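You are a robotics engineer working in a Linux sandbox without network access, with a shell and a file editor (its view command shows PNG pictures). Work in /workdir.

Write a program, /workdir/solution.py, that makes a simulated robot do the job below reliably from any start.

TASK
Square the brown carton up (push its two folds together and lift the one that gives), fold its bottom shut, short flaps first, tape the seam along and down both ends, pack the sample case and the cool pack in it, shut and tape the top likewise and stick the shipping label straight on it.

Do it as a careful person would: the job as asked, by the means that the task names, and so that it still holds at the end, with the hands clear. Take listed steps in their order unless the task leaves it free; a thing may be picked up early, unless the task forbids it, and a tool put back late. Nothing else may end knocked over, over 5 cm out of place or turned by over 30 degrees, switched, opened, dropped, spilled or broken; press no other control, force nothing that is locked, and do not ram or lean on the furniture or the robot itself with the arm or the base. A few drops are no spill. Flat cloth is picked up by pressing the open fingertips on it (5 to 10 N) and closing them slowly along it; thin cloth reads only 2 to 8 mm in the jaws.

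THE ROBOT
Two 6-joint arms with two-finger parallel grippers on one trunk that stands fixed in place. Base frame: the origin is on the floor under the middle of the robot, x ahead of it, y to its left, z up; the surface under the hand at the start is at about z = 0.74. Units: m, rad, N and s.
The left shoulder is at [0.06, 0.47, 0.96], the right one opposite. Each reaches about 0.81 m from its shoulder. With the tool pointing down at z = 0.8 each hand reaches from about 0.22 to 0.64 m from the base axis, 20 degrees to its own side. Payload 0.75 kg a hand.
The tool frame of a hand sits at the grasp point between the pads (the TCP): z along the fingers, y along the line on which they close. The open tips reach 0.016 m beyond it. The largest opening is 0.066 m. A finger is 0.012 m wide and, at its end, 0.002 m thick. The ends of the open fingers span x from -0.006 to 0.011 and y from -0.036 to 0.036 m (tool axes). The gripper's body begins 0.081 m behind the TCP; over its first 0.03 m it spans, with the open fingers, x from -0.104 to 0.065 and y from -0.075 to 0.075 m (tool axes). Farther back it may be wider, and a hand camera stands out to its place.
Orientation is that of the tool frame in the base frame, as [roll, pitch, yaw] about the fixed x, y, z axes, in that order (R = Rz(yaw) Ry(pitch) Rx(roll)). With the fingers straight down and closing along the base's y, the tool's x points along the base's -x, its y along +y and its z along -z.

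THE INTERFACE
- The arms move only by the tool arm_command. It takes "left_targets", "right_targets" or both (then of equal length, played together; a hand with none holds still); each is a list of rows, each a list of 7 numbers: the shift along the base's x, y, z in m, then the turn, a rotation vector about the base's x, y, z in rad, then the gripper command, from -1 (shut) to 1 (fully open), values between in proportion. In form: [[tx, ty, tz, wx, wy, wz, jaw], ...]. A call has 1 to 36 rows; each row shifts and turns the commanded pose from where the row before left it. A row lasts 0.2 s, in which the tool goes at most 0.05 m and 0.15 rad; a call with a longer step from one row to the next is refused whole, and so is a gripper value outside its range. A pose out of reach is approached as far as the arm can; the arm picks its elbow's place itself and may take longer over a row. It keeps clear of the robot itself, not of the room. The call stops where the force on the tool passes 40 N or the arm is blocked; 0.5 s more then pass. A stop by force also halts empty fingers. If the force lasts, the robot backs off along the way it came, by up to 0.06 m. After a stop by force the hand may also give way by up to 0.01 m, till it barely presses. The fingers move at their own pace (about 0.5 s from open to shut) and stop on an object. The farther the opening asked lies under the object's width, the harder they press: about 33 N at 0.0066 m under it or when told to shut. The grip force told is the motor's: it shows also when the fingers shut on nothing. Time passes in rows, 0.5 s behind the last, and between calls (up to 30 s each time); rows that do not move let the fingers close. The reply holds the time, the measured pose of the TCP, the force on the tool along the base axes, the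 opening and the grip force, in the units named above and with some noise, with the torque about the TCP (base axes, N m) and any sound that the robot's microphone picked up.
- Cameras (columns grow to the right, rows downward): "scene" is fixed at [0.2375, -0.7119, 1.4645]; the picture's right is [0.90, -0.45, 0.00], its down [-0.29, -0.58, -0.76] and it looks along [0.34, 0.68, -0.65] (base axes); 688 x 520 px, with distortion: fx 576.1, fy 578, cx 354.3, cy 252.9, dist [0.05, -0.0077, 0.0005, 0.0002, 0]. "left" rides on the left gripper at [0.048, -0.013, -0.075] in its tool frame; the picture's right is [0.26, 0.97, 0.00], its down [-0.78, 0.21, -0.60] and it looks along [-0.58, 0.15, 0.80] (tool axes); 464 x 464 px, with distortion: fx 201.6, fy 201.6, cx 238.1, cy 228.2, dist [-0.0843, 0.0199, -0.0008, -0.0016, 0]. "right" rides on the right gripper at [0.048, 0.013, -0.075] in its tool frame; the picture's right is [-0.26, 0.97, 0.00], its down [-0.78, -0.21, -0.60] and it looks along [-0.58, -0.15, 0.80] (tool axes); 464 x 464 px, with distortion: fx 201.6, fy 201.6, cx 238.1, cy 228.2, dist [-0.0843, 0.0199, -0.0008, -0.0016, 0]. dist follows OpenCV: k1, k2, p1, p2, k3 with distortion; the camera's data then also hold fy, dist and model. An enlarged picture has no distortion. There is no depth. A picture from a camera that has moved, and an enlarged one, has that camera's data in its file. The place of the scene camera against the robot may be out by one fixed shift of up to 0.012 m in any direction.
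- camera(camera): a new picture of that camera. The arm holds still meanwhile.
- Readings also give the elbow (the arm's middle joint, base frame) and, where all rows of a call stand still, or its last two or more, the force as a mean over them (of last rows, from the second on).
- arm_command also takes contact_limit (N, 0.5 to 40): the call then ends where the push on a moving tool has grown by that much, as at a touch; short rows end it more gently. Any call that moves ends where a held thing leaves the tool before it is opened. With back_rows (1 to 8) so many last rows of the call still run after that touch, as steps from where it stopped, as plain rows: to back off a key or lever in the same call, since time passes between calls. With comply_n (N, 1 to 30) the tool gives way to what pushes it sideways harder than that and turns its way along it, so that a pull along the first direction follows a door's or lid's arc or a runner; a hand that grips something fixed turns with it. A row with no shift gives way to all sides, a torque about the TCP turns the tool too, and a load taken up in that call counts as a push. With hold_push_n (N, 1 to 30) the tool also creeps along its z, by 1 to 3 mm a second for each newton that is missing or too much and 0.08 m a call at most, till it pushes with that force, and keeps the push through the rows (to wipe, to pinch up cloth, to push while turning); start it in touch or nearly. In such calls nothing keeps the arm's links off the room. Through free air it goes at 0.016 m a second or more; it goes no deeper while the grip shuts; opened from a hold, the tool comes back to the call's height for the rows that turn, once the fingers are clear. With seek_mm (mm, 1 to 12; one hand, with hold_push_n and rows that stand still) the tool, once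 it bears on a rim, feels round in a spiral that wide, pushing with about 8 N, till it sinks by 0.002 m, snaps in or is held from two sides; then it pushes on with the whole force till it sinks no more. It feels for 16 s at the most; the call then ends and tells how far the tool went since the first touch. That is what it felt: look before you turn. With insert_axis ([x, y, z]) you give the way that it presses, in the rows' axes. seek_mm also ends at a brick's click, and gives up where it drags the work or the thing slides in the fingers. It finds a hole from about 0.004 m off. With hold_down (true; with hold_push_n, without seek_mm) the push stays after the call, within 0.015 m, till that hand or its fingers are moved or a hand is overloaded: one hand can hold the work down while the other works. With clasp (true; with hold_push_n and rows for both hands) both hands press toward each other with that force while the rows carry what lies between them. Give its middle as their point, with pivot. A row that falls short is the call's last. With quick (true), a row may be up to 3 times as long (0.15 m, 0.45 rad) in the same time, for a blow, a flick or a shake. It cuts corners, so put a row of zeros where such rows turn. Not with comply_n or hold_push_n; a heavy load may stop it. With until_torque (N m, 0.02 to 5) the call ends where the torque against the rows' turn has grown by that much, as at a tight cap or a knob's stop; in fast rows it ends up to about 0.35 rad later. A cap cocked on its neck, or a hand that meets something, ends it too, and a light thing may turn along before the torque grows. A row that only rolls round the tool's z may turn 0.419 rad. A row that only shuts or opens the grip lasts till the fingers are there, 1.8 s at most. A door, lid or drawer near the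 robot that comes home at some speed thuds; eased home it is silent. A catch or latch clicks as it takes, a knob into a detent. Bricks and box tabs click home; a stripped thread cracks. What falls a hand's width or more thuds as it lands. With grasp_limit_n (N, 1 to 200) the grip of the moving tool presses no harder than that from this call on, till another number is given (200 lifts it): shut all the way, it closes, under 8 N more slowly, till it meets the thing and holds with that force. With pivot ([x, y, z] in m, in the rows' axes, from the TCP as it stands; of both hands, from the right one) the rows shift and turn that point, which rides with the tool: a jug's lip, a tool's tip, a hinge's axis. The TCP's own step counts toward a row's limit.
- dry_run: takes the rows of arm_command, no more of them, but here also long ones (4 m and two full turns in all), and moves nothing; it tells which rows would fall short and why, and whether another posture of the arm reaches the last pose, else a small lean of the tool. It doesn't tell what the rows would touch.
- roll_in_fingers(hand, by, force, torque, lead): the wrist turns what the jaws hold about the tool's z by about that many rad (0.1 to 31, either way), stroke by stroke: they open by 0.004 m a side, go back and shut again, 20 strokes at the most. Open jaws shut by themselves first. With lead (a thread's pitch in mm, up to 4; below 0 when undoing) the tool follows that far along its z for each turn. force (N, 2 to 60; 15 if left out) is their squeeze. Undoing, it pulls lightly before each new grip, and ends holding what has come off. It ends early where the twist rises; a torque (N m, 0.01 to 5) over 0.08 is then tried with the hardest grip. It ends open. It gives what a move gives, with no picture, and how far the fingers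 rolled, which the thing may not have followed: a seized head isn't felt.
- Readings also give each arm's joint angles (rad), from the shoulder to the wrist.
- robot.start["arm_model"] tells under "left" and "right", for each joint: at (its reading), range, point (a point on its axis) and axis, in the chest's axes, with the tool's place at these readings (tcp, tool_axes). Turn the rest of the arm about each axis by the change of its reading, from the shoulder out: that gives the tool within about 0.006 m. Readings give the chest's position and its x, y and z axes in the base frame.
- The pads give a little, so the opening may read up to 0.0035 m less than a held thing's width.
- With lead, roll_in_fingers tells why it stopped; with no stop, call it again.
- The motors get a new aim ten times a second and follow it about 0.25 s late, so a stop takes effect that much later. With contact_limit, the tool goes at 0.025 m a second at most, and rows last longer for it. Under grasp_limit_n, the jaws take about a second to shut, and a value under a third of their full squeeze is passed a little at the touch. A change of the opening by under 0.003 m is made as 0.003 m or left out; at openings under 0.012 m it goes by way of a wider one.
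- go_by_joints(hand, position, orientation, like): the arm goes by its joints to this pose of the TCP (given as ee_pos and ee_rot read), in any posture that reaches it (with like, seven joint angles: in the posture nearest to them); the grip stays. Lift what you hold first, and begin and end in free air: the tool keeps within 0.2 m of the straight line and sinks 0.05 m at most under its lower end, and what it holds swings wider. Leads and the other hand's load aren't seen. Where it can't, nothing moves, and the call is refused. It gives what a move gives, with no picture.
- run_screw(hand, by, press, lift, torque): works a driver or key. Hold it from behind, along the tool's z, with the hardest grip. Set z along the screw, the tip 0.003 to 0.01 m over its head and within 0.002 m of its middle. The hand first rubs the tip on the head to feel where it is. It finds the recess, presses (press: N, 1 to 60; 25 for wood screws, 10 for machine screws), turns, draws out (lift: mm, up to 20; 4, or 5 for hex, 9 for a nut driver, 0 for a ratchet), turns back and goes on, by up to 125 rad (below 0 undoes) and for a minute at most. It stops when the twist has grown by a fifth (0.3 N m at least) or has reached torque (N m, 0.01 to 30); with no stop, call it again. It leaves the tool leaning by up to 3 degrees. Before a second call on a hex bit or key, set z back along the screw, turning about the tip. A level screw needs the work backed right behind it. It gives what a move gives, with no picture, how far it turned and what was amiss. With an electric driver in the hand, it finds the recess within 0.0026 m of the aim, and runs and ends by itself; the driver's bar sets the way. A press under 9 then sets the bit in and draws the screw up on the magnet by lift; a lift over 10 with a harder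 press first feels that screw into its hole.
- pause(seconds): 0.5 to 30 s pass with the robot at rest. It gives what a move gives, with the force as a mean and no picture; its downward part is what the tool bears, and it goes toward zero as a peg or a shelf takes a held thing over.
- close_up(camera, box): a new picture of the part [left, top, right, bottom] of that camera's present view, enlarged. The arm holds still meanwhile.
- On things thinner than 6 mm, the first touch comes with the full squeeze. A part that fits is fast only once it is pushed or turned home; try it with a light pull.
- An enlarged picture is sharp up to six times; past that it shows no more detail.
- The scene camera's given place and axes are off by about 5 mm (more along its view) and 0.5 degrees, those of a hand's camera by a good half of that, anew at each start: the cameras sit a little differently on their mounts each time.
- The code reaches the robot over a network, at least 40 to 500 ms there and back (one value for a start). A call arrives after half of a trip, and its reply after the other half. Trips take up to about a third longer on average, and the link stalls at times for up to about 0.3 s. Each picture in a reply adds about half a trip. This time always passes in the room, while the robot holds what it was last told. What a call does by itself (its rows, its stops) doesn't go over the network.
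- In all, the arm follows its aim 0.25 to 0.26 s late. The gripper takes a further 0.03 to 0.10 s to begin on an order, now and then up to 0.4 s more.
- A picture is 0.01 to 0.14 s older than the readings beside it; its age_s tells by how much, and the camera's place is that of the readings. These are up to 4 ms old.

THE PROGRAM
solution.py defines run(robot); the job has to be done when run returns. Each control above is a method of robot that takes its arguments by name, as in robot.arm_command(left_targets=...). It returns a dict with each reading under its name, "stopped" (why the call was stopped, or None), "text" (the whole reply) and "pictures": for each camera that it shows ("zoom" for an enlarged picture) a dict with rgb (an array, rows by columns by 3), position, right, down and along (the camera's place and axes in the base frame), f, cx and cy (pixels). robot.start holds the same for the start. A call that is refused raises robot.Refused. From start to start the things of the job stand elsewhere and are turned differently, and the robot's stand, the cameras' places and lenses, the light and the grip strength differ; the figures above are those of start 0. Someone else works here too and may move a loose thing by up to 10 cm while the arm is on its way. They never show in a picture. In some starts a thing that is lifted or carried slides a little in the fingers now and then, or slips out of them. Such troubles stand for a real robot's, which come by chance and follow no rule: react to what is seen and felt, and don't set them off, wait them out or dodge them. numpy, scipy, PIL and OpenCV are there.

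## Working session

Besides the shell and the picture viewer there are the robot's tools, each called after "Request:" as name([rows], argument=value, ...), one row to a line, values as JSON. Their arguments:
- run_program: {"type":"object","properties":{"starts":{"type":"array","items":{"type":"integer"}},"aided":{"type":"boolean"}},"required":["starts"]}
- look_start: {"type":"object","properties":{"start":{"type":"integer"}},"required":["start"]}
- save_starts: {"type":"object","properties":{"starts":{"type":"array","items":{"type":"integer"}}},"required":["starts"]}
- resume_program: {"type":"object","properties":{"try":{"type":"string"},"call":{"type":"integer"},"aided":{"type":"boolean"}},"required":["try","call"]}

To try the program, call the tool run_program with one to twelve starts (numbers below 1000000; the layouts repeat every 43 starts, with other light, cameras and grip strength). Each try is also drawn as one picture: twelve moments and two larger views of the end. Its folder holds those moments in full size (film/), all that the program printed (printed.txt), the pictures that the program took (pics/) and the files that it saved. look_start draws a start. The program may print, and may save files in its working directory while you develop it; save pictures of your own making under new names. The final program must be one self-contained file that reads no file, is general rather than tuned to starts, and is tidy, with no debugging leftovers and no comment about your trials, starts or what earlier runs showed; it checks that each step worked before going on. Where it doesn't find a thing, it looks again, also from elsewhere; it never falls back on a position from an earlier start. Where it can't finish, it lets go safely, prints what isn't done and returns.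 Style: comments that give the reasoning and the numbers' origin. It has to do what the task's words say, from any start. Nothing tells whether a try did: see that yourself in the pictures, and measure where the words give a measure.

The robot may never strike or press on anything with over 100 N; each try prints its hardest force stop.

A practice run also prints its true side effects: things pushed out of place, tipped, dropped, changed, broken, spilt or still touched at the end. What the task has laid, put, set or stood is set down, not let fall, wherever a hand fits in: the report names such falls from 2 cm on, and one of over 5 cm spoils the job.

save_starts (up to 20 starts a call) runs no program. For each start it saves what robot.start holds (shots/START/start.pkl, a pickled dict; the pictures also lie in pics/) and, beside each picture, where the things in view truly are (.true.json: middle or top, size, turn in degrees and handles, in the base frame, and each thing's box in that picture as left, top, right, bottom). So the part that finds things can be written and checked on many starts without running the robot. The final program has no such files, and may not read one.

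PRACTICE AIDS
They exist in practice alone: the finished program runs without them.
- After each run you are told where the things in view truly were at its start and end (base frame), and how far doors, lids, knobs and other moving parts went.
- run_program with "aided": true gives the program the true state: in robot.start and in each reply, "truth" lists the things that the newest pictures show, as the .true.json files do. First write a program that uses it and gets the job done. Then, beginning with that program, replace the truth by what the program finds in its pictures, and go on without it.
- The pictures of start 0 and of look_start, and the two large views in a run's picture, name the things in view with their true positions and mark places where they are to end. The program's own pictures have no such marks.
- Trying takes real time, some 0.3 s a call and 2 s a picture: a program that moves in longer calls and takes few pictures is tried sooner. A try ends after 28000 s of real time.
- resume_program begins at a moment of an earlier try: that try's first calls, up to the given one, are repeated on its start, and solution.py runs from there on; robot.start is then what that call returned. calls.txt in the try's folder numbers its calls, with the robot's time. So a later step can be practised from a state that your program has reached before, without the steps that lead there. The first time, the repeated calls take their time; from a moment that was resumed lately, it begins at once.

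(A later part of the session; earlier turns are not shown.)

```bash
cd /workdir; cat src/40_cell.py
```

```text
# ---------------------------------------------------------------- finding things and getting to them

CAMERAS = ('scene',) + HANDS
CAMERA = V(0.048, 0, -0.075)
# Outermost points of the gripper's body in tool axes: finger rail, the block opposite the camera, camera, wrist.
BODY = V(*[(x, s * y, z) for s in (-1, 1) for x, y, z in (
    (0.02, 0.075, -0.081), (-0.02, 0.075, -0.081), (0, 0.075, -0.111), (-0.104, 0.025, -0.081), (-0.06, 0.025, -0.081),
    (-0.104, 0.025, -0.13), (0.065, 0.025, -0.065), (0.065, 0.025, -0.11), (0.03, 0.035, -0.15), (-0.03, 0.035, -0.15))])
FOREARM_RADIUS = 0.04
# Boxes (pose, half size) that are always there: the table, the trunk and the arms' feet on it. The robot's own parts
# include the 2 cm that it keeps off them, as dry_run shows.
ROOM = [(placed(0.72, 0, 0.24, 0), V(0.5, 1, 0.5)), (placed(-0.02, 0, 0.41, 0), V(0.222, 0.7, 0.415))] + [
    (placed(0.06, y, 0.83, 0), V(*half)) for y in (-0.47, 0.47) for half in ((0.135, 0.1, 0.025), (0.108, 0.085, 0.09))]
# Ways of looking at something, unlike each other: tilt, azimuth from the arm's own direction, roll (degrees).
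GAZES = [(35, -45, 180), (20, 0, 90), (40, 45, 180), (30, 0, -90), (45, 0, 180), (40, -40, 120), (40, 40, -120),
         (10, 0, 180), (55, 0, 180), (50, -30, 0), (50, 30, 0)]
SWEEP = [V(x, y, TABLE) for y in (-0.1, 0.2, -0.45) for x in (0.55, 0.35)]
ROOMY = 0.25            # a margin this wide, in rad of a joint or in tenths of a metre, is as good as any


def gaze(target, distance, R):
    """The tool pose whose camera looks along R's z at the target, in the part of the picture beyond the fingers."""
    tool = R @ ry(rad(16))
    return Pose(target - distance * R[:, 2] - tool @ CAMERA, tool, OPEN)


HOME = {h: gaze(V(0.38, y, TABLE), 0.4, lean(25, azimuth, -1)) for h, y, azimuth in (('left', 0.09, -50), ('right', -0.27, 50))}


def leaflet(foot):
    """The room that the leaflet may take up, leaning back from a line along the table."""
    return Pose(V(foot, -0.25, TABLE), ry(rad(26))) @ placed(0.1, 0, 0.15, 0), V(0.1, 0.35, 0.15)


def other(h):
    return HANDS[1 - HANDS.index(h)]


def apart(a, b):
    """How far the rim of a thing as large as the carton has moved between two poses."""
    return norm(a.p - b.p) + 0.1 * norm(rotvec(a.R @ b.R.T))


class Cell(Rig):
    """The robot with its cameras, and what it knows of the things on the table."""

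    def __init__(self, robot):
        super().__init__(robot)
        self.optics = Optics(self.arm, {h: self.raw(h).inv() @ given_pose(robot.start['pictures'][h]) for h in HANDS})
        self.carton, self.gun, self.label = Carton('carton'), Gun('tape gun'), Label('shipping label')
        self.pack = Item('cool pack', 'blue', (0.14, 0.052, 0.034), 0.006)
        self.case = Item('sample case', 'orange', (0.13, 0.052, 0.054), 0.0025)
        self.things = [self.carton, self.pack, self.case, self.gun, self.label]
        self.fixtures = ROOM + [leaflet(0.6)]
        self.gazes = 0

    # ---- keeping clear

    def cloud(self, h, q, jaw, tips=True):
        """Points on the arm and on what it holds, with the room that each needs around it."""
        arm = self.arm[h]
        half, (_, joints, _) = (jaw + 1) * 0.0165, arm.chain(q)
        points = [BODY, [(x, s * (half + y), z) for s in (-1, 1) for x, y, z in (
            (-0.015, 0.028, -0.06), (0.035, 0.028, -0.06), (-0.012, 0.018, -0.03), (0.02, 0.018, -0.03), (0.004, 0, TIP))[:4 + tips]]]
        if arm.held and tips:
            thing, grasp = arm.held
            points += [grasp.inv() @ block(V(*middle), V(*size)) for middle, size in thing.boxes]
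        points = arm.tool(q) @ np.vstack(points)
        forearm = joints[3] + np.linspace(0, 0.8, 5)[:, None] * (joints[2] - joints[3])
        return np.vstack([points, forearm]), np.r_[np.zeros(len(points)), np.full(5, FOREARM_RADIUS)]

    def gaps(self, clouds, skip=()):
        """For each cloud, its distance from the room and from the things that are not skipped."""
        skip = list(skip) + [arm.held[0] for arm in self.arm.values() if arm.held]
        boxes = self.fixtures + [box for thing in self.things if thing.seen and thing not in skip for box in thing.bounds()]
        points, radii = map(np.array, zip(*clouds))
        beyond = np.array([np.abs((points - pose.p) @ pose.R) - half for pose, half in boxes])
        return (np.linalg.norm(np.maximum(beyond, 0), axis=-1) + np.minimum(beyond.max(-1), 0) - radii).min(axis=(0, 2))

    def gap_to_partner(self, h, clouds):
        """For each cloud, its distance from the other arm, less the 2 cm that the robot keeps between them."""
        partner = self.arm[other(h)]
        points, radii = self.cloud(partner.name, partner.q, partner.goal.jaw)
        return V(*[(cdist(p, points) - r[:, None] - radii).min() - 0.02 for p, r in clouds])

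    def rate(self, h, way, skip=()):
        """The least margin along a way, and the joint angles to begin it in. Only the fingertips, what they hold
        and the skipped things may touch anything."""
        arm, way = self.arm[h], dense(way)
        first = arm.solve(way[0])
        qs, margin = max((arm.follow(way, q) for q in (first, flipped(first))),
                         key=lambda t: min(t[1], ROOMY) - 0.02 * (t[0][0, 4] * arm.q[4] < 0))
        jaws = [arm.goal.jaw if pose.jaw is None else pose.jaw for pose in way]
        gap = self.gaps([self.cloud(h, q, jaw, tips=False) for q, jaw in zip(qs, jaws)], skip).min()
        return min(margin, 10 * gap, ROOMY), qs[0]

    def travel(self, h, pose, q=None):
        """Go to a pose in free air by the first of some routes that keeps clear of everything."""
        arm = self.arm[h]
        q = self.rate(h, [pose])[1] if q is None else q
        jaw = arm.goal.jaw if pose.jaw is None else pose.jaw
        home, best = arm.solve(HOME[h]), (-np.inf, None)

        def rising(q, steps):
            return [q] + [np.clip(arm.solve(arm.tool(q).but(shift=0.05 * k * Z), q), Q_LOW + 0.1, Q_HIGH - 0.1) for k in range(1, steps + 1)]

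        # By way of home a long thing would swing round and pivot in the fingers.
        vias = [[]] if arm.held and arm.held[0] is self.gun else [[], [home], [flipped(home)]]
        for via, (up, down) in product(vias, sorted(product((0, 1, 2, 4), (0, 1, 3)), key=sum)):
            stops = rising(arm.q, up) + via + rising(q, down)[::-1]
            qs = [arm.q] + [a + (b - a) * k / n for a, b in zip(stops, stops[1:])
                            for n in [int(np.abs(b - a).max() / 0.08) + 1] for k in range(1, n + 1)]
            clouds = [self.cloud(h, w, jaw) for w in qs]
            gaps = np.minimum(self.gaps(clouds), self.gap_to_partner(h, clouds))
            # Close to its ends a route need be no clearer than they are.
            along = np.r_[0, np.cumsum([np.abs(b[0] - a[0]).max() for a, b in zip(clouds, clouds[1:])])]
            needed = np.minimum(0.025, np.minimum(gaps[0] + 0.1 * along, gaps[-1] + 0.1 * (along[-1] - along))) - 0.004
            best = max(best, ((gaps - needed).min(), qs), key=lambda t: t[0])
            if best[0] >= 0:
                break
        if best[0] < -0.025:
            raise Trouble('there is no free way for the %s hand' % h)
        self.swing(h, best[1][1:], jaw)
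        self.trim(h)

    def rest(self, *hands):
        for h in hands:
            if apart(self.goal(h), HOME[h]) > 0.03 and not self.arm[h].held:
                self.travel(h, HOME[h])

    def let_go(self):
        """Stop pushing and draw back; the right hand first, as the left one may be holding the carton for it."""
        for h in HANDS[::-1]:
            arm = self.arm[h]
            if arm.held and self.width(h) < arm.held[0].thickness - 0.006:
                self.release(h, 0.066)
            if apart(self.goal(h), HOME[h]) > 0.03:
                here = self.read(h).but(jaw=SHUT if arm.held else jaw_for(min(0.066, self.width(h) + 0.02)))
                with suppress(Trouble):
                    self.move({h: [here, here.but(shift=0.13 * Z if arm.held else -0.05 * here.R[:, 2])]}, step=0.012)
                self.trim(h)
        self.rest(*HANDS[::-1])

    # ---- holding

    def hold(self, h, thing, grasp, weight=2.0, middle=ZERO, point=ZERO):
        """From now on the hand's moves allow for the thing's weight and bulk, and it pushes with that point of it."""
        arm = self.arm[h]
        arm.held, arm.load, arm.point = (thing, grasp), (weight, grasp.inv() @ middle), grasp.inv() @ point

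    def release(self, h, width):
        arm = self.arm[h]
        arm.held, arm.load, arm.point = None, (0.0, ZERO), TIP * Z
        self.grip(h, jaw_for(width))

    def check_grip(self, h, thing):
        if not -0.006 < self.width(h) - thing.thickness < 0.004:
            self.release(h, 0.066)
            raise Trouble('the %s is not in the %s hand' % (thing.name, h))

    def measure_held(self, h, spread):
        """See how the thing in a hand has slid and turned. spread: how far it may have, in the tool's axes."""
        arm, view = self.arm[h], self.view(h)
        thing, grasp = arm.held
        self.check_grip(h, thing)
        view.blank(fingers(view.carrier, self.width(h)))
        # The gun's roll is left out: it is too like the card behind it.
        for pitch in (0, 2, -2, 4, -4):
            fit = Fit(lambda d: thing.shape_at(view.carrier @ nudged(d) @ grasp.inv())[:2], V(0, 0, 0, 0, pitch * spread[4], 0),
                      spread, [view], (40, 30, 20, 12, 8, 5, 3, 3), in_hand=True)
            if fit.share >= 0.5:
                arm.held, arm.point = (thing, grasp @ nudged(fit.x).inv()), nudged(fit.x) @ arm.point
                return True
        return False

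    # ---- looking

    def view(self, name):
        return View(self.optics, name, self.call('camera', camera=name)['pictures'][name])

    def view_from_elsewhere(self, h, target, distance=0.3):
        """A picture of the target from the next place that the hand can get to, or None."""
        bearing = deg(np.arctan2(*(target - self.arm[h].shoulder)[1::-1]))
        for _ in GAZES:
            tilt, azimuth, roll = GAZES[self.gazes % len(GAZES)]
            pose = gaze(target, distance, lean(tilt, bearing + azimuth) @ rz(rad(roll)))
            margin, q = self.rate(h, [pose])
            self.gazes += 1
            cloud = self.cloud(h, q, OPEN)
            if margin > 0.15 and cloud[0][:, 2].min() > TABLE + 0.11 and self.gaps([cloud]) > 0.03 and self.gap_to_partner(h, [cloud]) > 0.06:
                self.travel(h, pose, q)
                return self.view(h)
        return None

    def measure(self, thing, views, reaches=(20, 12, 8, 5, 3, 3), least=0):
        """Fit a thing to the pictures, where it is expected or else wherever it shows. Tells the share of its
        outline that was met, or 0 if it was not found."""
        def guesses():
            yield from [thing.x] * thing.seen
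            yield from search(thing.shape, thing.x, views, thing.x[2] + thing.turns)

        for guess in guesses():
            fit = Fit(thing.shape, guess, thing.loose, views, reaches)
            if fit.share >= max(least, thing.least_share) and fit.met >= 30 and fit.spread[2] < rad(2.5):
                thing.x, thing.seen = fit.x, True
                self.optics.learn(fit)
                return fit.share
        return 0

    def look(self, thing, cameras=CAMERAS):
        return self.measure(thing, [self.view(name) for name in cameras])

    def find(self, thing, cameras=CAMERAS):
        """Look from where the cameras are, then from around the thing's last place, then all over the table.
        Tells if the first look was enough."""
        if self.look(thing, cameras):
            return True
        for target in [thing.pose.p] * 2 * thing.seen + SWEEP:
            views = []
            for h in HANDS:
                if not self.arm[h].held:
                    views.append(self.view_from_elsewhere(h, target))
                    self.rest(h)
            views = [view for view in views if view] + [self.view('scene')]
            if self.measure(thing, views) or any(self.measure(thing, [view], least=0.85) for view in views[:-1]):
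                return False
        raise Trouble('the %s is not to be found' % thing.name)

    def confirm(self, thing, cameras=CAMERAS):
        """A last look just before touching a thing, as someone may have moved it while the hand was on its way."""
        before = thing.pose
        if self.look(thing, cameras) and apart(before, thing.pose) > 0.015:
            raise Trouble('the %s has been moved' % thing.name)

    def survey(self):
        """Find everything. The flat carton, seen by each hand in several postures, shows the cameras' faults."""
        for _ in range(3):
            self.rest(*HANDS)
            views = [self.view(name) for name in CAMERAS]
            rough = (30, 30, 20, 12, 8, 5, 3, 3)
            if not any(self.measure(self.carton, [view], rough) for view in views):
                self.find(self.carton)
            for h in HANDS:
                own = list(filter(None, [self.view_from_elsewhere(h, self.carton.pose.p) for _ in range(3)]))
                self.rest(h)
                views += own
                # The fingers in the picture show where the camera sits on the hand.
                eye = self.optics.eye[h]
                eye.mount = eye.told
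                shifts = [Fit(lambda x: fingers(view.carrier.but(shift=view.carrier.R @ x), self.width(h)), ZERO, [0.003] * 3,
                              [view], (12, 8, 5, 3, 3), in_hand=True).x for view in views if view.eye is eye]
                eye.mount = eye.told.but(shift=-np.median(shifts, 0))
            self.optics.forget()
            if self.measure(self.carton, views, rough):
                break
        else:
            raise Trouble('the pictures of the carton do not agree')
        for thing in self.things[1:]:
            if not self.measure(thing, views):
                self.find(thing)
        self.furnish()

    def furnish(self):
        """The tray lies under the two items, and the leaflet stands behind the line of the label feeder."""
        tray = placed(*(self.pack.x[:2] + self.case.x[:2]) / 2, TABLE, self.case.x[2]), V(0.09, 0.11, 0.016)
        self.fixtures = ROOM + [leaflet(max(0.61, self.label.x[0])), tray]

    def approach(self, thing, origin, cameras=CAMERAS, **options):
        """Each hand has options, {choice: way}, the ways given in the axes origin(). It goes to the beginning of
        the best one and looks again, until the thing is found where it was expected. Tells the choices."""
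        self.rest(*[h for h in HANDS if h not in options and not self.goal(h).push.any()])
        for _ in range(4):
            before, chosen = origin(), {}
            for h, ways in options.items():
                rated = {choice: self.rate(h, [before @ pose for pose in way], [thing]) for choice, way in ways.items()}
                # Among those with room enough, the earlier and the nearer ones are preferred.
                costs = [0.004 * k + 0.003 * np.abs(q - self.arm[h].q).max() - min(margin, 0.18) for k, (margin, q) in enumerate(rated.values())]
                chosen[h] = list(rated)[int(np.argmin(costs))]
                margin, q = rated[chosen[h]]
                if margin < -0.04:      # the boxes and the joints' ends are set with that much to spare
                    raise Trouble('the %s hand has no room to get at the %s' % (h, thing.name))
                if other(h) in options and other(h) not in chosen and self.gap_to_partner(h, [self.cloud(h, q, OPEN)]) < 0.02:
                    self.rest(other(h))
                self.travel(h, before @ ways[chosen[h]][0], q)
            if self.find(thing, cameras) and apart(before, origin()) < 0.02:
                return chosen
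        raise Trouble('the %s does not stay where it is seen' % thing.name)
```

```bash
cd /workdir; cat src/50_carton.py
```

```text
# ---------------------------------------------------------------- opening, turning and shifting the carton

# Where the carton is closed and taped, its seam pointing at the robot: farther off the gun does not reach the far
# wall, nearer by it has no room between the near wall and the trunk.
BENCH = placed(0.385, -0.135, TABLE, rad(-2))
# There, but turned so that each hand can come straight at one of its ends.
ASKEW = placed(0.375, -0.13, TABLE, rad(-75))
# The crease about which the right wall rises, in the axes of the flat carton.
HINGE = V(0.1, 0, 0.004)
# How the carton is opened: its corner angle, the left hand's push, the right one's toward it and along the wall (N).
OPENING = ((2, 6, 8, 0), (10, 13, 15, 0), (22, 11, 13, 0), (40, 4, 5, 2), (48, 2, 2, 4), (80, 2, 2, 4), (92, 3, 2, 7))


def left_stop(roll, x, z, corner, force=0):
    """The shut left fingers as a stop at the left fold, in the axes of the flat carton. They lean out of the way
    of the wall as that rises."""
    tilt = np.interp(corner, (40, 80, 92), (20, 40, 50))
    return tip_at(V(x, 0, z), rx(rad(roll)) @ lean(tilt, 0, -1), SHUT, force * X)


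def claw_at(x, z, push=ZERO):
    """The outer finger of the open right hand at the right fold. It leans, as the fold opens only under an edge."""
    R = lean(22, 180) @ rz(-SQUARE)
    return tip_at(V(x, 0, z) - 0.033 * R[:, 1] * np.sign(R[0, 1]), R, OPEN, push)


def lifting(hinge, corner, slide=0, squeeze=0, down=0, beyond=0):
    """The claw on the arc of the right fold: it pushes toward the left fold, and along the wall to stay hooked in."""
    wall = V(np.cos(rad(corner)), 0, np.sin(rad(corner)))
    x, _, z = hinge + slide * X + (WIDTH + beyond) * wall
    return claw_at(x, z, -squeeze * unit(LENGTH * X + WIDTH * wall) - down * wall)


def squaring_ways(slide, corner):
    """The ways that each hand may take if the carton slides this far to make room for the left one."""
    stops = ((-0.12, 0.09, corner), (-0.118, 0.002, corner), (slide - 0.115, 0.016, 92), (slide - 0.13, 0.05, 90), (slide - 0.17, 0.12, 86))
    outside = lifting(HINGE + 0.02 * X, corner)
    return dict(left={roll: [left_stop(roll, *stop) for stop in stops] for roll in (0, -16, 16)},
                right={0: [outside.but(shift=0.08 * Z), outside.but(shift=-0.007 * Z), lifting(HINGE, max(corner, 40)),
                           lifting(HINGE, 92, slide), lifting(HINGE, 134, slide)]})


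def turning_path(start, end, corners, lift):
    """Poses from one stance to another, with the lowest corner so far off the table in between."""
    between = [start.toward(end, f) for f in np.linspace(0, 1, 7)]
    return [start] + [pose.but(shift=(TABLE + lift - (pose @ corners)[:, 2].min()) * Z) for pose in between] + [end]


class CartonWork(Cell):

    def take_stock(self):
        """After a mishap, see from several sides which state the carton is in."""
        carton, views, fits = self.carton, [self.view(name) for name in CAMERAS], []
        for h in HANDS:
            if not self.arm[h].held:
                views += filter(None, [self.view_from_elsewhere(h, carton.pose.p, 0.35)])
                self.rest(h)
        for state in carton.variants():
            carton.state = state
            fits.append((self.measure(carton, views), carton.state))
        # A later variant has more freedom, so it has to fit clearly better.
        best = max(share for share, _ in fits)
        carton.state = next(state for share, state in fits if share >= best - 0.03)
        if best:
            carton.former = []

    def clearance(self, spots):
        """How far the carton would be from the other things at these spots; what is lower than 15 mm does not count."""
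        outline = np.vstack([corners for _, corners in self.carton.shape(self.carton.x)])
        low, high = [f(self.carton.spot.inv() @ outline, 0) for f in (np.min, np.max)]
        rim = V(*[(x, y, 0.015) for x in np.linspace(low[0], high[0], 7) for y in np.linspace(low[1], high[1], 7)])
        return self.gaps([(spot @ rim, np.zeros(len(rim))) for spot in spots], [self.carton]).min()

    def squaring_room(self, spot):
        """The margin that the hands have for squaring the carton at a spot, and the slide that gives it."""
        return max(((min(max(self.rate(h, [spot @ pose for pose in way], [self.carton])[0] for way in ways.values())
                         for h, ways in squaring_ways(slide, deg(self.carton.x[3])).items()), slide) for slide in (0.08, 0.11, 0.04, 0)),
                   key=lambda t: min(t[0], 0.12))

    def lay_out(self):
        """Turn and drag the flat carton to where both hands have room to work on it, unless it lies there."""
        for _ in range(5):
            here = self.carton.spot
            best = (self.squaring_room(here)[0] + 0.04, here, here)
            turns = [placed(*here.p, yaw) for yaw in rad((-95, -85, -75)) if abs(yaw - here.yaw) > rad(7)]
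            routes = [(turned, placed(x, here.p[1] + dy, TABLE, turned.yaw)) for turned in [here] + turns
                      for x in np.arange(0.33, 0.44, 0.02) for dy in np.arange(-0.06, 0.07, 0.02)]
            for turned, spot in sorted(routes, key=lambda route: 3 * apart(here, route[0]) + apart(*route)):
                if best[0] < 0.13 and self.clearance(dense([here, turned, spot])[1:]) > min(0.005, self.clearance([here]) - 0.002):
                    best = max(best, (self.squaring_room(spot)[0] - 0.02 * (turned is not here), turned, spot), key=lambda t: t[0])
            _, turned, spot = best
            if spot is here:
                return
            self.drag(*((spot, WIDTH / 2) if turned is here else (turned, 0.22)))

    def drag(self, spot, x):
        """The fingertips grip card better than the table does, so it follows them: straight if they press on its
        middle, and round its middle if they press on its end."""
        carton = self.carton
        bearing = deg(np.arctan2(*(carton.spot @ (x * X) - self.arm['right'].shoulder)[1::-1]) - carton.x[2])
        presses = {(tilt, y): tip_at(V(x, y, 0.012), lean(tilt, bearing, -1), OPEN) for y in (0, -0.04) for tilt in (10, 25, 35)}
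        chosen = self.approach(carton, lambda: carton.spot, right={
            choice: [press.but(shift=0.09 * Z), press, carton.spot.inv() @ spot @ press] for choice, press in presses.items()})
        press = presses[chosen['right']]
        self.settle(dict(right=carton.spot @ press.but(shift=0.03 * Z)))
        self.confirm(carton)
        self.settle(dict(right=carton.spot @ press.but(shift=0.015 * Z)))
        press = press.but(shift=self.feel(dict(right=carton.spot @ press))['right'] * Z)
        self.bear(dict(right=[carton.spot.toward(spot, f) @ press.but(push=-12 * Z) for f in (0, 0.15, 0.4, 0.7, 1, 1)]), 7, jam=0.04)
        self.move(dict(right=[spot @ press, spot @ press.but(shift=0.09 * Z)]))
        carton.put(spot)
        self.find(carton)

    def square(self):
        """Push the two folds together and lift the right one, then fold it well over so that it springs back square."""
        carton = self.carton
        if abs(carton.x[3] - SQUARE) < rad(20):
            return
        if carton.x[3] < rad(12):
            self.lay_out()
        slide = self.squaring_room(carton.spot)[1]
        roll = self.approach(carton, lambda: carton.spot, **squaring_ways(slide, deg(carton.x[3])))['left']
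        spot, start, stop_at = carton.spot, max(2, deg(carton.x[3])), partial(left_stop, roll)
        outside = lifting(HINGE + 0.02 * X, start)

        def go(step, **ways):
            self.move({h: [spot @ pose for pose in way] for h, way in ways.items()}, step=step)

        def off(h, pose):
            return spot.inv() @ (self.read(h) @ (TIP * Z)) - pose @ (TIP * Z)

        def tips():
            return off('left', stop_at(0, 0, start)), off('right', claw_at(0, 0))

        def meet_fold(height):
            """Nudge the carton against the left hand. More than a touch would bend the arm off the fold's height."""
            self.settle(dict(left=spot @ stop_at(-0.118, low, start), right=spot @ outside.but(shift=(height + 0.005) * Z)), step=0.008)
            rise = 0
            for x in (0.015, 0.008, 0.002, -0.002, -0.005, -0.008, -0.011, -0.014, -0.017):
                pose = lifting(HINGE + V(x, 0, height), start)
                go(0.005, right=[pose.but(shift=rise * Z)])
                lag = off('right', pose)
                rise -= 0.7 * lag[2]
                if x < 0 and lag[0] - tips()[0][0] - 0.118 > 0.0045:
                    return True
            return False

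        def open_to(corners):
            ways = dict(left=[], right=[])
            for corner in corners:
                push, squeeze, down = [np.interp(max(corner, 2 * start - 4), *np.transpose(OPENING)[[0, k]]) for k in (1, 2, 3)]
                moved = slide * np.interp(corner, (max(40, start), 84), (0, 1))
                ways['left'].append(stop_at(x + moved, low + np.interp(corner, (40, 48, 80, 92), (0, 0.006, 0.01, 0.014)), corner, push))
                ways['right'].append(lifting(hinge, corner, moved, squeeze, down))
            go(0.005 if corners[-1] < 30 else 0.01, **ways)

        # The folds are only 7 mm thick, so the hands feel for the table.
        self.settle(dict(left=spot @ stop_at(-0.118, 0.02, start), right=spot @ outside.but(shift=0.012 * Z)))
        self.confirm(carton)
        felt = self.feel(dict(left=spot @ stop_at(-0.118, 0, start), **dict(right=spot @ claw_at(0.265, 0)) if start < 6 else {}))
        low, height = felt['left'] + 0.0005, felt.get('right', 0) + 0.0005
        if max(abs(low), abs(height)) > 0.008:
            raise Trouble('the fingers did not come down on the table beside the carton')
        # Met above its hinge while the left one is met below, the right fold is the one that gives.
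        for _ in range(5):
            go(0.008, left=[stop_at(-0.118, low + 0.008, start)], right=[outside.but(shift=(height + 0.012) * Z)])
            self.trim(*HANDS)
            if not meet_fold(height):
                height -= 0.003
                continue
            left, right = tips()
            x, hinge = left[0], V(right[0] - WIDTH * np.cos(rad(start)), 0, HINGE[2] + height)
            open_to([start, start + 8, start + 20])
            if norm(np.subtract(*tips())) < norm(left - right) - 0.0035:
                break
            open_to([start])
            height += 0.002
        else:
            raise Trouble('neither fold gives')
        open_to([corner for corner in (40, 48, 56, 64, 72, 80, 86, 92) if corner > start + 20])
        go(0.015, left=squaring_ways(slide, start)['left'][roll][-2:] + [stop_at(slide - 0.22, 0.24, 60)],
           right=[lifting(hinge, corner, slide, 1, 8) for corner in (98, 103)])
        go(0.01, right=[lifting(hinge, corner, slide, 1, 5) for corner in (110, 118, 126, 134)])
        self.pause(8)       # the creases set with time
        go(0.01, right=[lifting(hinge, corner, slide, beyond=beyond) for corner, beyond in (
            (126, 0.002), (116, 0.003), (106, 0.004), (96, 0.006), (86, 0.012), (76, 0.03), (72, 0.08))])
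        carton.put(spot.but(shift=spot.R @ X * (slide - 0.007)))
        carton.expect(corner=(90, 20))
        if not self.look(carton) or abs(carton.x[3] - SQUARE) > rad(20):
            raise Trouble('the carton has not opened up square')

    def clasp(self, stance, spots, wall, lift=0.015):
        """Clasp the carton between the shut fingertips of both hands and take it into a stance, at most a quarter turn
        away, at the first of the spots that leaves the hands room. wall is the one that faces left."""
        carton = self.carton
        (box, half), = carton.bounds()
        corners = carton.pose.inv() @ box @ block(ZERO, half)
        outward = dict(left=OUTWARD[wall], right=-OUTWARD[wall])

        def path(spot):
            return turning_path(carton.pose, carton.frame(np.r_[spot.p[:2], spot.yaw, carton.x[3:]], stance), corners, lift)

        def clasps(h, spot):
            # The fingers point at the wall's middle and, half way through the turn, downward.
            n, poses = outward[h], path(spot)
            down = frame(n, x=-poses[len(poses) // 2].R[2])[:, 0]
            for slant, swing, side in product((35, 25, 45), (0, -15, 15, -30, 30), (-1, 1)):
                toward = rot(n * rad(swing)) @ down
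                R = frame(toward * np.sin(rad(slant)) - n * np.cos(rad(slant)), x=side * toward)
                if slant < 40 or side < 0:
                    yield tip_at(n * (REACH[wall] + BOARD / 2 + 0.006 * np.sin(rad(slant))) - 0.01 * Z * (wall == LEFT), R)

        def way(h, clasp, spot):
            clear, poses = clasp.but(shift=0.03 * outward[h]), path(spot)
            return [(poses[0] @ clear).but(shift=0.06 * Z), poses[0] @ clear] + [pose @ clasp for pose in poses[::2]] + [poses[-1] @ clear]

        best = (-np.inf, None, None)
        for spot in spots:
            if self.clearance([spot]) > min(0, self.clearance([carton.spot]) - 0.002):
                rated = {h: max(((self.rate(h, way(h, c, spot), [carton])[0], c) for c in clasps(h, spot)), key=lambda t: min(t[0], 0.15))
                         for h in HANDS}
                best = max(best, (min(room for room, _ in rated.values()), spot, rated), key=lambda t: t[0])
                if best[0] > 0.1:
                    break
        _, spot, rated = best
        if not rated:
            raise Trouble('there is no room to turn the carton')
        clasp = {h: rated[h][1] for h in HANDS}
        self.approach(carton, lambda: carton.pose, **{h: {0: [carton.pose.inv() @ p for p in way(h, clasp[h], spot)]} for h in HANDS})
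        poses = path(spot)
        self.settle({h: [poses[0] @ clasp[h].but(shift=gap * outward[h]) for gap in (0.03, 0.015)] for h in HANDS})
        self.confirm(carton)
        poses, carton.former = path(spot), [carton.state]
        carton.put(spot)
        carton.expect(stance)
        # 6 N hold the carton against turning between the tips; more would shear it.
        pressed = {h: clasp[h].but(push=-6 * outward[h]) for h in HANDS}
        self.move({h: poses[0] @ pressed[h] for h in HANDS}, step=0.005)
        self.move({h: [pose @ pressed[h] for pose in poses[1:]] for h in HANDS}, step=0.012, turn=0.07)
        self.move({h: [poses[-1] @ clasp[h].but(shift=gap * outward[h]) for gap in (0, 0.03)] for h in HANDS}, step=0.01)
        self.rest(*HANDS)
        if not self.look(carton):
            raise Trouble('the carton has not come along')
        carton.former = []

    def bottom_up(self):
        carton = self.carton
        if carton.stance == 'tube':
            here = placed(*carton.pose.p[:2], TABLE, carton.x[2])
            carton.expect(corner=(deg(carton.x[3]), 10), upper=(0, 2), lower=(0, 2))
            self.clasp('legs', [ASKEW, here] + [here.toward(placed(0.37, y, TABLE, rad(-85)), 0.7) for y in (here.p[1], -0.13)], NEAR)

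    def tip(self, stance):
        """One of the two quarter turns, toward the robot, that bring the taped bottom down."""
        carton = self.carton
        if carton.stance != stance:
            self.clasp(stance, [placed(0.39, y, TABLE, 0) for y in (-0.13, -0.11, -0.15, -0.09, -0.17, -0.07, -0.19, -0.05)], LEFT)
        if stance == 'over':
            carton.expect('upright', upper=(0, 3), lower=(90, 0.5))

    def shift(self, flap, spots, lift):
        """Take the carton through some spots by one of its standing flaps."""
        carton, n = self.carton, OUTWARD[flap]
        pinches = {(tilt, side): Pose(n * REACH[flap] + 0.04 * Z, rot(n * rad(tilt)) @ frame(-Z, y=side * n), jaw_for(0.035))
                   for tilt in (0, 20, -20) for side in (1, -1)}

        def path():
            return [spot.but(shift=(carton.rim.p[2] - TABLE + lift) * Z) for spot in dense([carton.spot] + spots, 2)]

        pinch = pinches[self.approach(carton, lambda: carton.rim, right={
            choice: [pinch.but(shift=0.07 * Z), pinch] + [carton.rim.inv() @ pose @ pinch for pose in path()[::2]]
            for choice, pinch in pinches.items()})['right']]
        self.ease('right', carton.rim @ pinch)
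        self.grip('right', SHUT, 20)
        if self.width('right') < 0.001:
            raise Trouble('the flap is not between the fingers')
        self.move(dict(right=[pose @ pinch.but(jaw=SHUT) for pose in path()]), step=0.012, turn=0.08)
        carton.put(spots[-1])
        self.settle(dict(right=carton.rim @ pinch.but(jaw=SHUT)), step=0.01)
        self.grip('right', pinch.jaw)
        self.move(dict(right=carton.rim @ pinch.but(shift=0.08 * Z)))
        self.rest('right')
        self.find(carton)

    def stands_at(self, goal, within, degrees):
        return norm(self.carton.x[:2] - goal.p[:2]) < within and abs(self.carton.x[2] - goal.yaw) < rad(degrees)

    def bring(self, goal, within=0.01, degrees=3):
        """On its legs the carton is lifted by a long flap and turned where it has room; upright it is slid by a short one.
        Folded flaps give no hold, so then it is clasped."""
        carton = self.carton
        for _ in range(4):
            if self.stands_at(goal, within, degrees):
                return
            if carton.upper[NEAR if carton.stance == 'upright' else RIGHT] > 15:
                self.clasp(carton.stance, [goal], LEFT, 0.015 * (carton.stance == 'legs'))
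            elif carton.stance == 'upright':
                self.shift(NEAR, [goal], 0)
            elif abs(carton.x[2] - goal.yaw) < rad(20):
                self.shift(RIGHT, [goal], 0.015)
            else:
                turns = [[placed(*goal.p + dy * Y, a) for a in (carton.x[2], goal.yaw)] for dy in (0, 0.03, -0.03, 0.06, -0.06)]
                self.shift(RIGHT, max(turns, key=lambda spots: self.clearance(dense(spots, 6))) + [goal], 0.02)
        raise Trouble('the carton does not stay in its place')
```

```bash
cd /workdir; cat src/60_flaps.py src/65_packing.py
```

```text
# ---------------------------------------------------------------- folding the flaps
# Poses are in the axes of the carton's rim. A flap springs back by four tenths of the angle that it was folded to.

LONG_FLAP = dict(left=LEFT, right=RIGHT)


def on_flap(flap, angle, radius, R, force=0, gap=0, aside=ZERO, face=1):
    """Shut fingertips on the outer (1) or inner face of a flap that is folded in by an angle, at a radius from its hinge."""
    n, a = OUTWARD[flap], rad(angle)
    hinge = n * REACH[flap] - BOARD * Z * (flap in (NEAR, FAR)) + aside
    along, out = Z * np.cos(a) - n * np.sin(a), face * (n * np.cos(a) + Z * np.sin(a))
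    return touching(hinge + radius * along + out * (BOARD / 2 + gap), out, R, SHUT, -force * out)


def folding_force(angle):
    """A crease resists with up to 0.3 N m."""
    return np.interp(angle, (-20, 10, 40, 100, 137), (1, 2, 3.5, 5, 7))


def astride(flap, choice, angle, gap=0):
    """The open hand astride a short wall, the inner finger on its flap. Turned this way, the gripper stays outside
    the long flaps. At 128 degrees, shutting the jaws to 30 mm folds the flap on to 148."""
    tilt, side = choice
    R = lean(np.interp(angle, (40, 110), (42, tilt)), 180 * (flap == FAR)) @ rz(side * SQUARE)
    pose = on_flap(flap, angle, np.interp(angle, (85, 128), (0.045, 0.05)), R, folding_force(angle) * (not gap), gap)
    return pose.but(shift=-0.033 * R[:, 1] * np.sign(R[2, 1]), jaw=OPEN)


def on_near_flap(azimuth, angle, gap=0):
    """The sample case stops this flap at 116 degrees."""
    angle = min(angle, 116)
    return on_flap(NEAR, angle, 0.045, lean(48, azimuth, -1), folding_force(angle) * (not gap), gap, 0.02 * Y)


def on_far_flap(tilt, angle, gap=0):
    R = lean(np.interp(angle, (0, 70), (tilt, 15)), 90) @ rz(-SQUARE)
    return on_flap(FAR, angle, 0.045, R, folding_force(angle) * (not gap), gap)


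def on_long_flap(h, azimuth, angle, gap=0):
    R = lean(np.interp(angle, (-35, 90), (55, 40)), azimuth)
    return on_flap(LONG_FLAP[h], angle, np.interp(angle, (0, 90), (0.062, 0.05)), R, folding_force(angle) * (not gap), gap, -0.01 * X)


class FlapWork(CartonWork):

    def on_rim(self, **ways):
        return {h: [self.carton.rim @ pose for pose in way] for h, way in ways.items()}

    def splay(self):
        """Bend the long flaps outward: the gripper is wider than the room between them."""
        carton = self.carton
        if carton.upper[LEFT:].max() < -15:
            return

        def inside(h, R, angle, radius, force=0, gap=0):
            return on_flap(LONG_FLAP[h], -angle, radius, R, force, gap, -0.045 * X, face=-1)

        def way(h, R):
            start = -carton.upper[LONG_FLAP[h]]
            return [inside(h, R, start, 0.06, 0, 0.022).but(shift=0.06 * Z)] + [
                inside(h, R, *s) for s in ((start, 0.06, 0, 0.022), (start / 2 + 10, 0.06, 1, 0.008), (30, 0.058, 2), (50, 0.055, 2),
                                           (68, 0.055, 3), (50, 0.06), (35, 0.07, 0, 0.005), (25, 0.14))]

        leans = dict(left=[(36, -65), (42, -65), (36, -50), (26, -65), (32, -90)], right=[(30, 90), (36, 75)])
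        chosen = self.approach(carton, lambda: carton.rim, **{h: {c: way(h, lean(*c)) for c in leans[h]} for h in HANDS})
        ways = self.on_rim(**{h: way(h, lean(*chosen[h])) for h in HANDS})
        self.settle({h: ways[h][:2] for h in HANDS}, step=0.012)
        self.move({h: ways[h][2:6] for h in HANDS}, step=0.008)
        self.pause(6)
        self.move({h: ways[h][6:] for h in HANDS}, step=0.015)
        carton.expect(upper=((*carton.upper[:LEFT], -32, -32), (3, 3, 15, 15)))
        self.find(carton)
        if carton.upper[LEFT:].max() > -15:
            raise Trouble('a long flap has not been bent outward')

    def fold_short_flaps(self, on, choices, aside, last):
        """Both at once, so that the pushes cancel, and as deep as they go, so that they stay nearly shut.
        Tells the ways off them."""
        carton = self.carton
        angles = (10, 25, 40, 55, 70, 85, 100, 115, last - 5, last)
        chosen = self.approach(carton, lambda: carton.rim, **{h: {
            c: [on[h](c, 0, 0.022).but(shift=aside[h]), on[h](c, 0, 0.022)] + [on[h](c, a) for a in angles[::3]] for c in choices[h]}
            for h in HANDS})
        self.settle(self.on_rim(**{h: [on[h](chosen[h], 0, 0.022)] for h in HANDS}))
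        self.bear(self.on_rim(**{h: [on[h](chosen[h], a) for a in angles] for h in HANDS}), 5)
        return self.on_rim(**{h: [on[h](chosen[h], *s) for s in ((100, 0.001), (80, 0.01), (70, 0.03), (75, 0.09))] for h in HANDS})

    def fold_bottom_ends(self):
        """The long flaps pass over a short one only if that stays within 8 degrees of shut."""
        carton = self.carton
        self.bring(ASKEW, 0.025, 15)
        leaving = self.fold_short_flaps(dict(left=partial(astride, NEAR), right=partial(astride, FAR)),
                                        {h: list(product((26, 30), (1, -1))) for h in HANDS},
                                        dict(left=V(-0.02, 0, 0.04), right=V(0.02, 0, 0.04)), 128)
        deepest = {h: self.goal(h) for h in HANDS}
        self.move({h: [pose.but(jaw=jaw_for(width), push=-4 * Z) for width in (0.055, 0.045, 0.036, 0.029)]
                   for h, pose in deepest.items()}, grasp_limit_n=14)
        self.pause(15)
        self.move({h: pose.but(push=ZERO) for h, pose in deepest.items()}, grasp_limit_n=200)
        self.move(leaving, step=0.012)
        carton.expect(corner=(90, 3), upper=((86, 86, 0, 0), (8, 8, 3, 3)))
        self.find(carton)
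        if carton.upper[:LEFT].min() < 79:
            raise Trouble('a short flap stands open')

    def fold_long_flaps(self, hands, press):
        """Fold them shut and keep pressing on them. The hand that is not named holds the carton meanwhile."""
        carton = self.carton

        def way(h, azimuth):
            start = carton.upper[LONG_FLAP[h]]
            return [on_long_flap(h, azimuth, start, 0.05).but(shift=0.04 * Z), on_long_flap(h, azimuth, start, 0.02)] + [
                on_long_flap(h, azimuth, angle) for angle in np.linspace(start + 12, 88, 7)]

        azimuths = dict(left=(-75, -60), right=(90, 75))
        chosen = self.approach(carton, lambda: carton.rim, **{h: {a: way(h, a) for a in azimuths[h]} for h in hands})
        ways = self.on_rim(**{h: way(h, chosen[h]) for h in hands})
        self.settle({h: ways[h][1] for h in hands})
        self.bear({h: ways[h][2:] for h in hands}, 4)
        self.move(self.on_rim(**{h: [on_long_flap(h, chosen[h], 90).but(push=-press * Z)] for h in hands}), step=0.005)
        for h in hands:
            if self.read(h).p[2] > self.goal(h).p[2] + 0.012:
                raise Trouble('the %s long flap does not shut' % h)
            carton.x[4 + LONG_FLAP[h]] = SQUARE

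    def close_bottom(self):
        self.bring(BENCH)
        self.fold_long_flaps(HANDS, 8)
        self.leave_long_flaps()

    def close_top(self):
        """The near flap does not go deep enough to stay shut, so the left hand stays on it, and holds the carton by it."""
        carton = self.carton
        self.bring(placed(*BENCH.p, 0))
        if carton.upper[:LEFT].min() > 79:      # an earlier attempt got as far as that
            self.fold_long_flaps(HANDS, 8)
            return self.leave_long_flaps()
        self.splay()
        leaving = self.fold_short_flaps(dict(left=on_near_flap, right=on_far_flap), dict(left=(-18, -26, -35), right=(25, 32, 40)),
                                        dict(left=V(-0.02, 0.02, 0.04), right=V(0.005, -0.06, 0.04)), 140)
        self.move(dict(left=self.goal('left').but(push=-18 * Z)), step=0.005)
        self.pause(15)
        self.move(dict(right=leaving['right']), step=0.012)
        carton.expect(upper=((110, 84, *carton.upper[LEFT:]), (5, 5, 5, 5)))
        self.fold_long_flaps(['right'], 15)
        self.move(dict(left=leaving['left']), step=0.012)
        self.fold_long_flaps(['left'], 8)
        self.leave_long_flaps()

    def leave_long_flaps(self):
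        carton = self.carton
        self.pause(10)
        self.move(self.on_rim(**{h: [on_long_flap(h, 82 * -self.arm[h].side, *s) for s in ((70, 0.001), (50, 0.001), (35, 0.06))]
                                 for h in HANDS}), step=0.012)
        carton.expect(corner=(90, 1), upper=((86, 86, 50, 50), (2, 2, 15, 15)))
        self.find(carton)
        if carton.upper[LEFT:].min() < 30:
            raise Trouble('a long flap stands open')


# ---------------------------------------------------------------- packing

# The left hand cannot reach into the carton and the right one not the tray, so things change hands on the table here.
RELAY = V(0.275, -0.11)
BEHIND_RELAY = placed(0.47, -0.135, TABLE, 0)
FLOOR = HEIGHT - 0.0065         # below the rim
ITEM_SLIP = (0.006, 0.0005, 0.006, 0.01, 0.15, 0.01)


def to_relay(item):
    return [placed(*RELAY, TABLE + item.half[2] + z, -SQUARE) for z in (0.06, 0.02, 0)]


def takes(grasp):
    """The ways down to an item, either way round."""
    return {turn: [take.but(shift=0.08 * Z), take] for turn in (0, np.pi) for take in [placed(0, 0, 0, turn) @ grasp.but(jaw=OPEN)]}


class Packing(FlapWork):

    def open_top(self):
        self.bring(BEHIND_RELAY)
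        self.splay()

    def pick(self, h, item, grasps, way):
        """Take an item by one of the grasps that can then take it along the way."""
        options = {(k, turn): take for k, grasp in enumerate(grasps) for turn, take in takes(grasp).items()
                   if self.rate(h, [pose @ grasp for pose in way], [item, self.carton])[0] > 0}
        if not options:
            raise Trouble('the %s hand does not reach where the %s is to go' % (h, item.name))
        k, turn = self.approach(item, lambda: item.pose, (h, 'scene'), **{h: options})[h]
        self.settle({h: item.pose @ options[k, turn][1].but(shift=0.04 * Z)})
        self.confirm(item, (h, 'scene'))
        take = item.pose @ options[k, turn][1]
        self.ease(h, take)
        self.grip(h, SHUT, 20)
        self.check_grip(h, item)
        self.hold(h, item, grasps[k].but(jaw=SHUT))
        self.move({h: take.but(shift=0.035 * Z, jaw=SHUT)}, step=0.015)

    def put(self, h, way, opening=0.066):
        """Set down what the hand holds, along a way given as poses of the item."""
        item, grasp = self.arm[h].held
        self.travel(h, way[0] @ grasp, self.rate(h, [pose @ grasp for pose in way], [self.carton])[1])
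        self.measure_held(h, ITEM_SLIP)
        grasp = self.arm[h].held[1]
        self.settle({h: [pose @ grasp for pose in way[:-1]]}, step=0.015)
        self.bear({h: [pose @ grasp for pose in dense(way[-2:])[1:]]}, 2, jam=0.012)
        self.check_grip(h, item)
        self.release(h, opening)
        item.put(way[-1])
        item.x[3] = way[-1].p[2] - item.half[2]
        self.move({h: [pose @ grasp.but(jaw=jaw_for(opening)) for pose in way[-2::-1]]}, step=0.02)

    def put_items_down(self):
        for h, arm in self.arm.items():
            if arm.held and isinstance(arm.held[0], Item):
                self.put(h, to_relay(arm.held[0]))

    def packed(self, item):
        return np.abs(self.carton.rim.inv() @ item.pose.p)[:2].max() < 0.06

    def stow(self, item, x, y, roll):
        """The fingers are thick, so the hand leans away from the wall that the item goes next to."""
        carton, grasp = self.carton, Pose((item.half[2] - 0.002) * Z, lean(0, 0, -1))
        self.put_items_down()
        self.rest(*HANDS)
        self.find(item)
        if not self.packed(item):
            self.bring(BEHIND_RELAY, 0.025, 8)
            room = max(self.rate('right', [item.pose @ pose for pose in take], [item])[0] for take in takes(grasp).values())
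            if room < 0.12 and norm(item.x[:2] - RELAY) > 0.02:
                slanted = [Pose((item.half[2] - 0.008) * Z, lean(tilt, 0, side)) for side in (-1, 1) for tilt in (25, 35, 45)]
                self.pick('left', item, slanted, to_relay(item))
                self.put('left', to_relay(item))
                self.rest('left')
            self.find(carton)
            low = item.half[2] + item.half[1] * abs(np.sin(rad(roll))) - FLOOR
            way = [carton.rim @ Pose(V(x, y, low + z), rx(rad(roll)))
                   for y, z, roll in ((-0.02, 0.18, max(0, roll)), (y, 0.045, roll), (y, 0, roll))]
            self.pick('right', item, [grasp], way)
            self.put('right', way, 0.06)
            item.x[3] = carton.rim.p[2] - FLOOR
            if not self.look(item, ('right',)) or not self.packed(item):
                raise Trouble('the %s is not seen in the carton' % item.name)
        self.things.remove(item)
```

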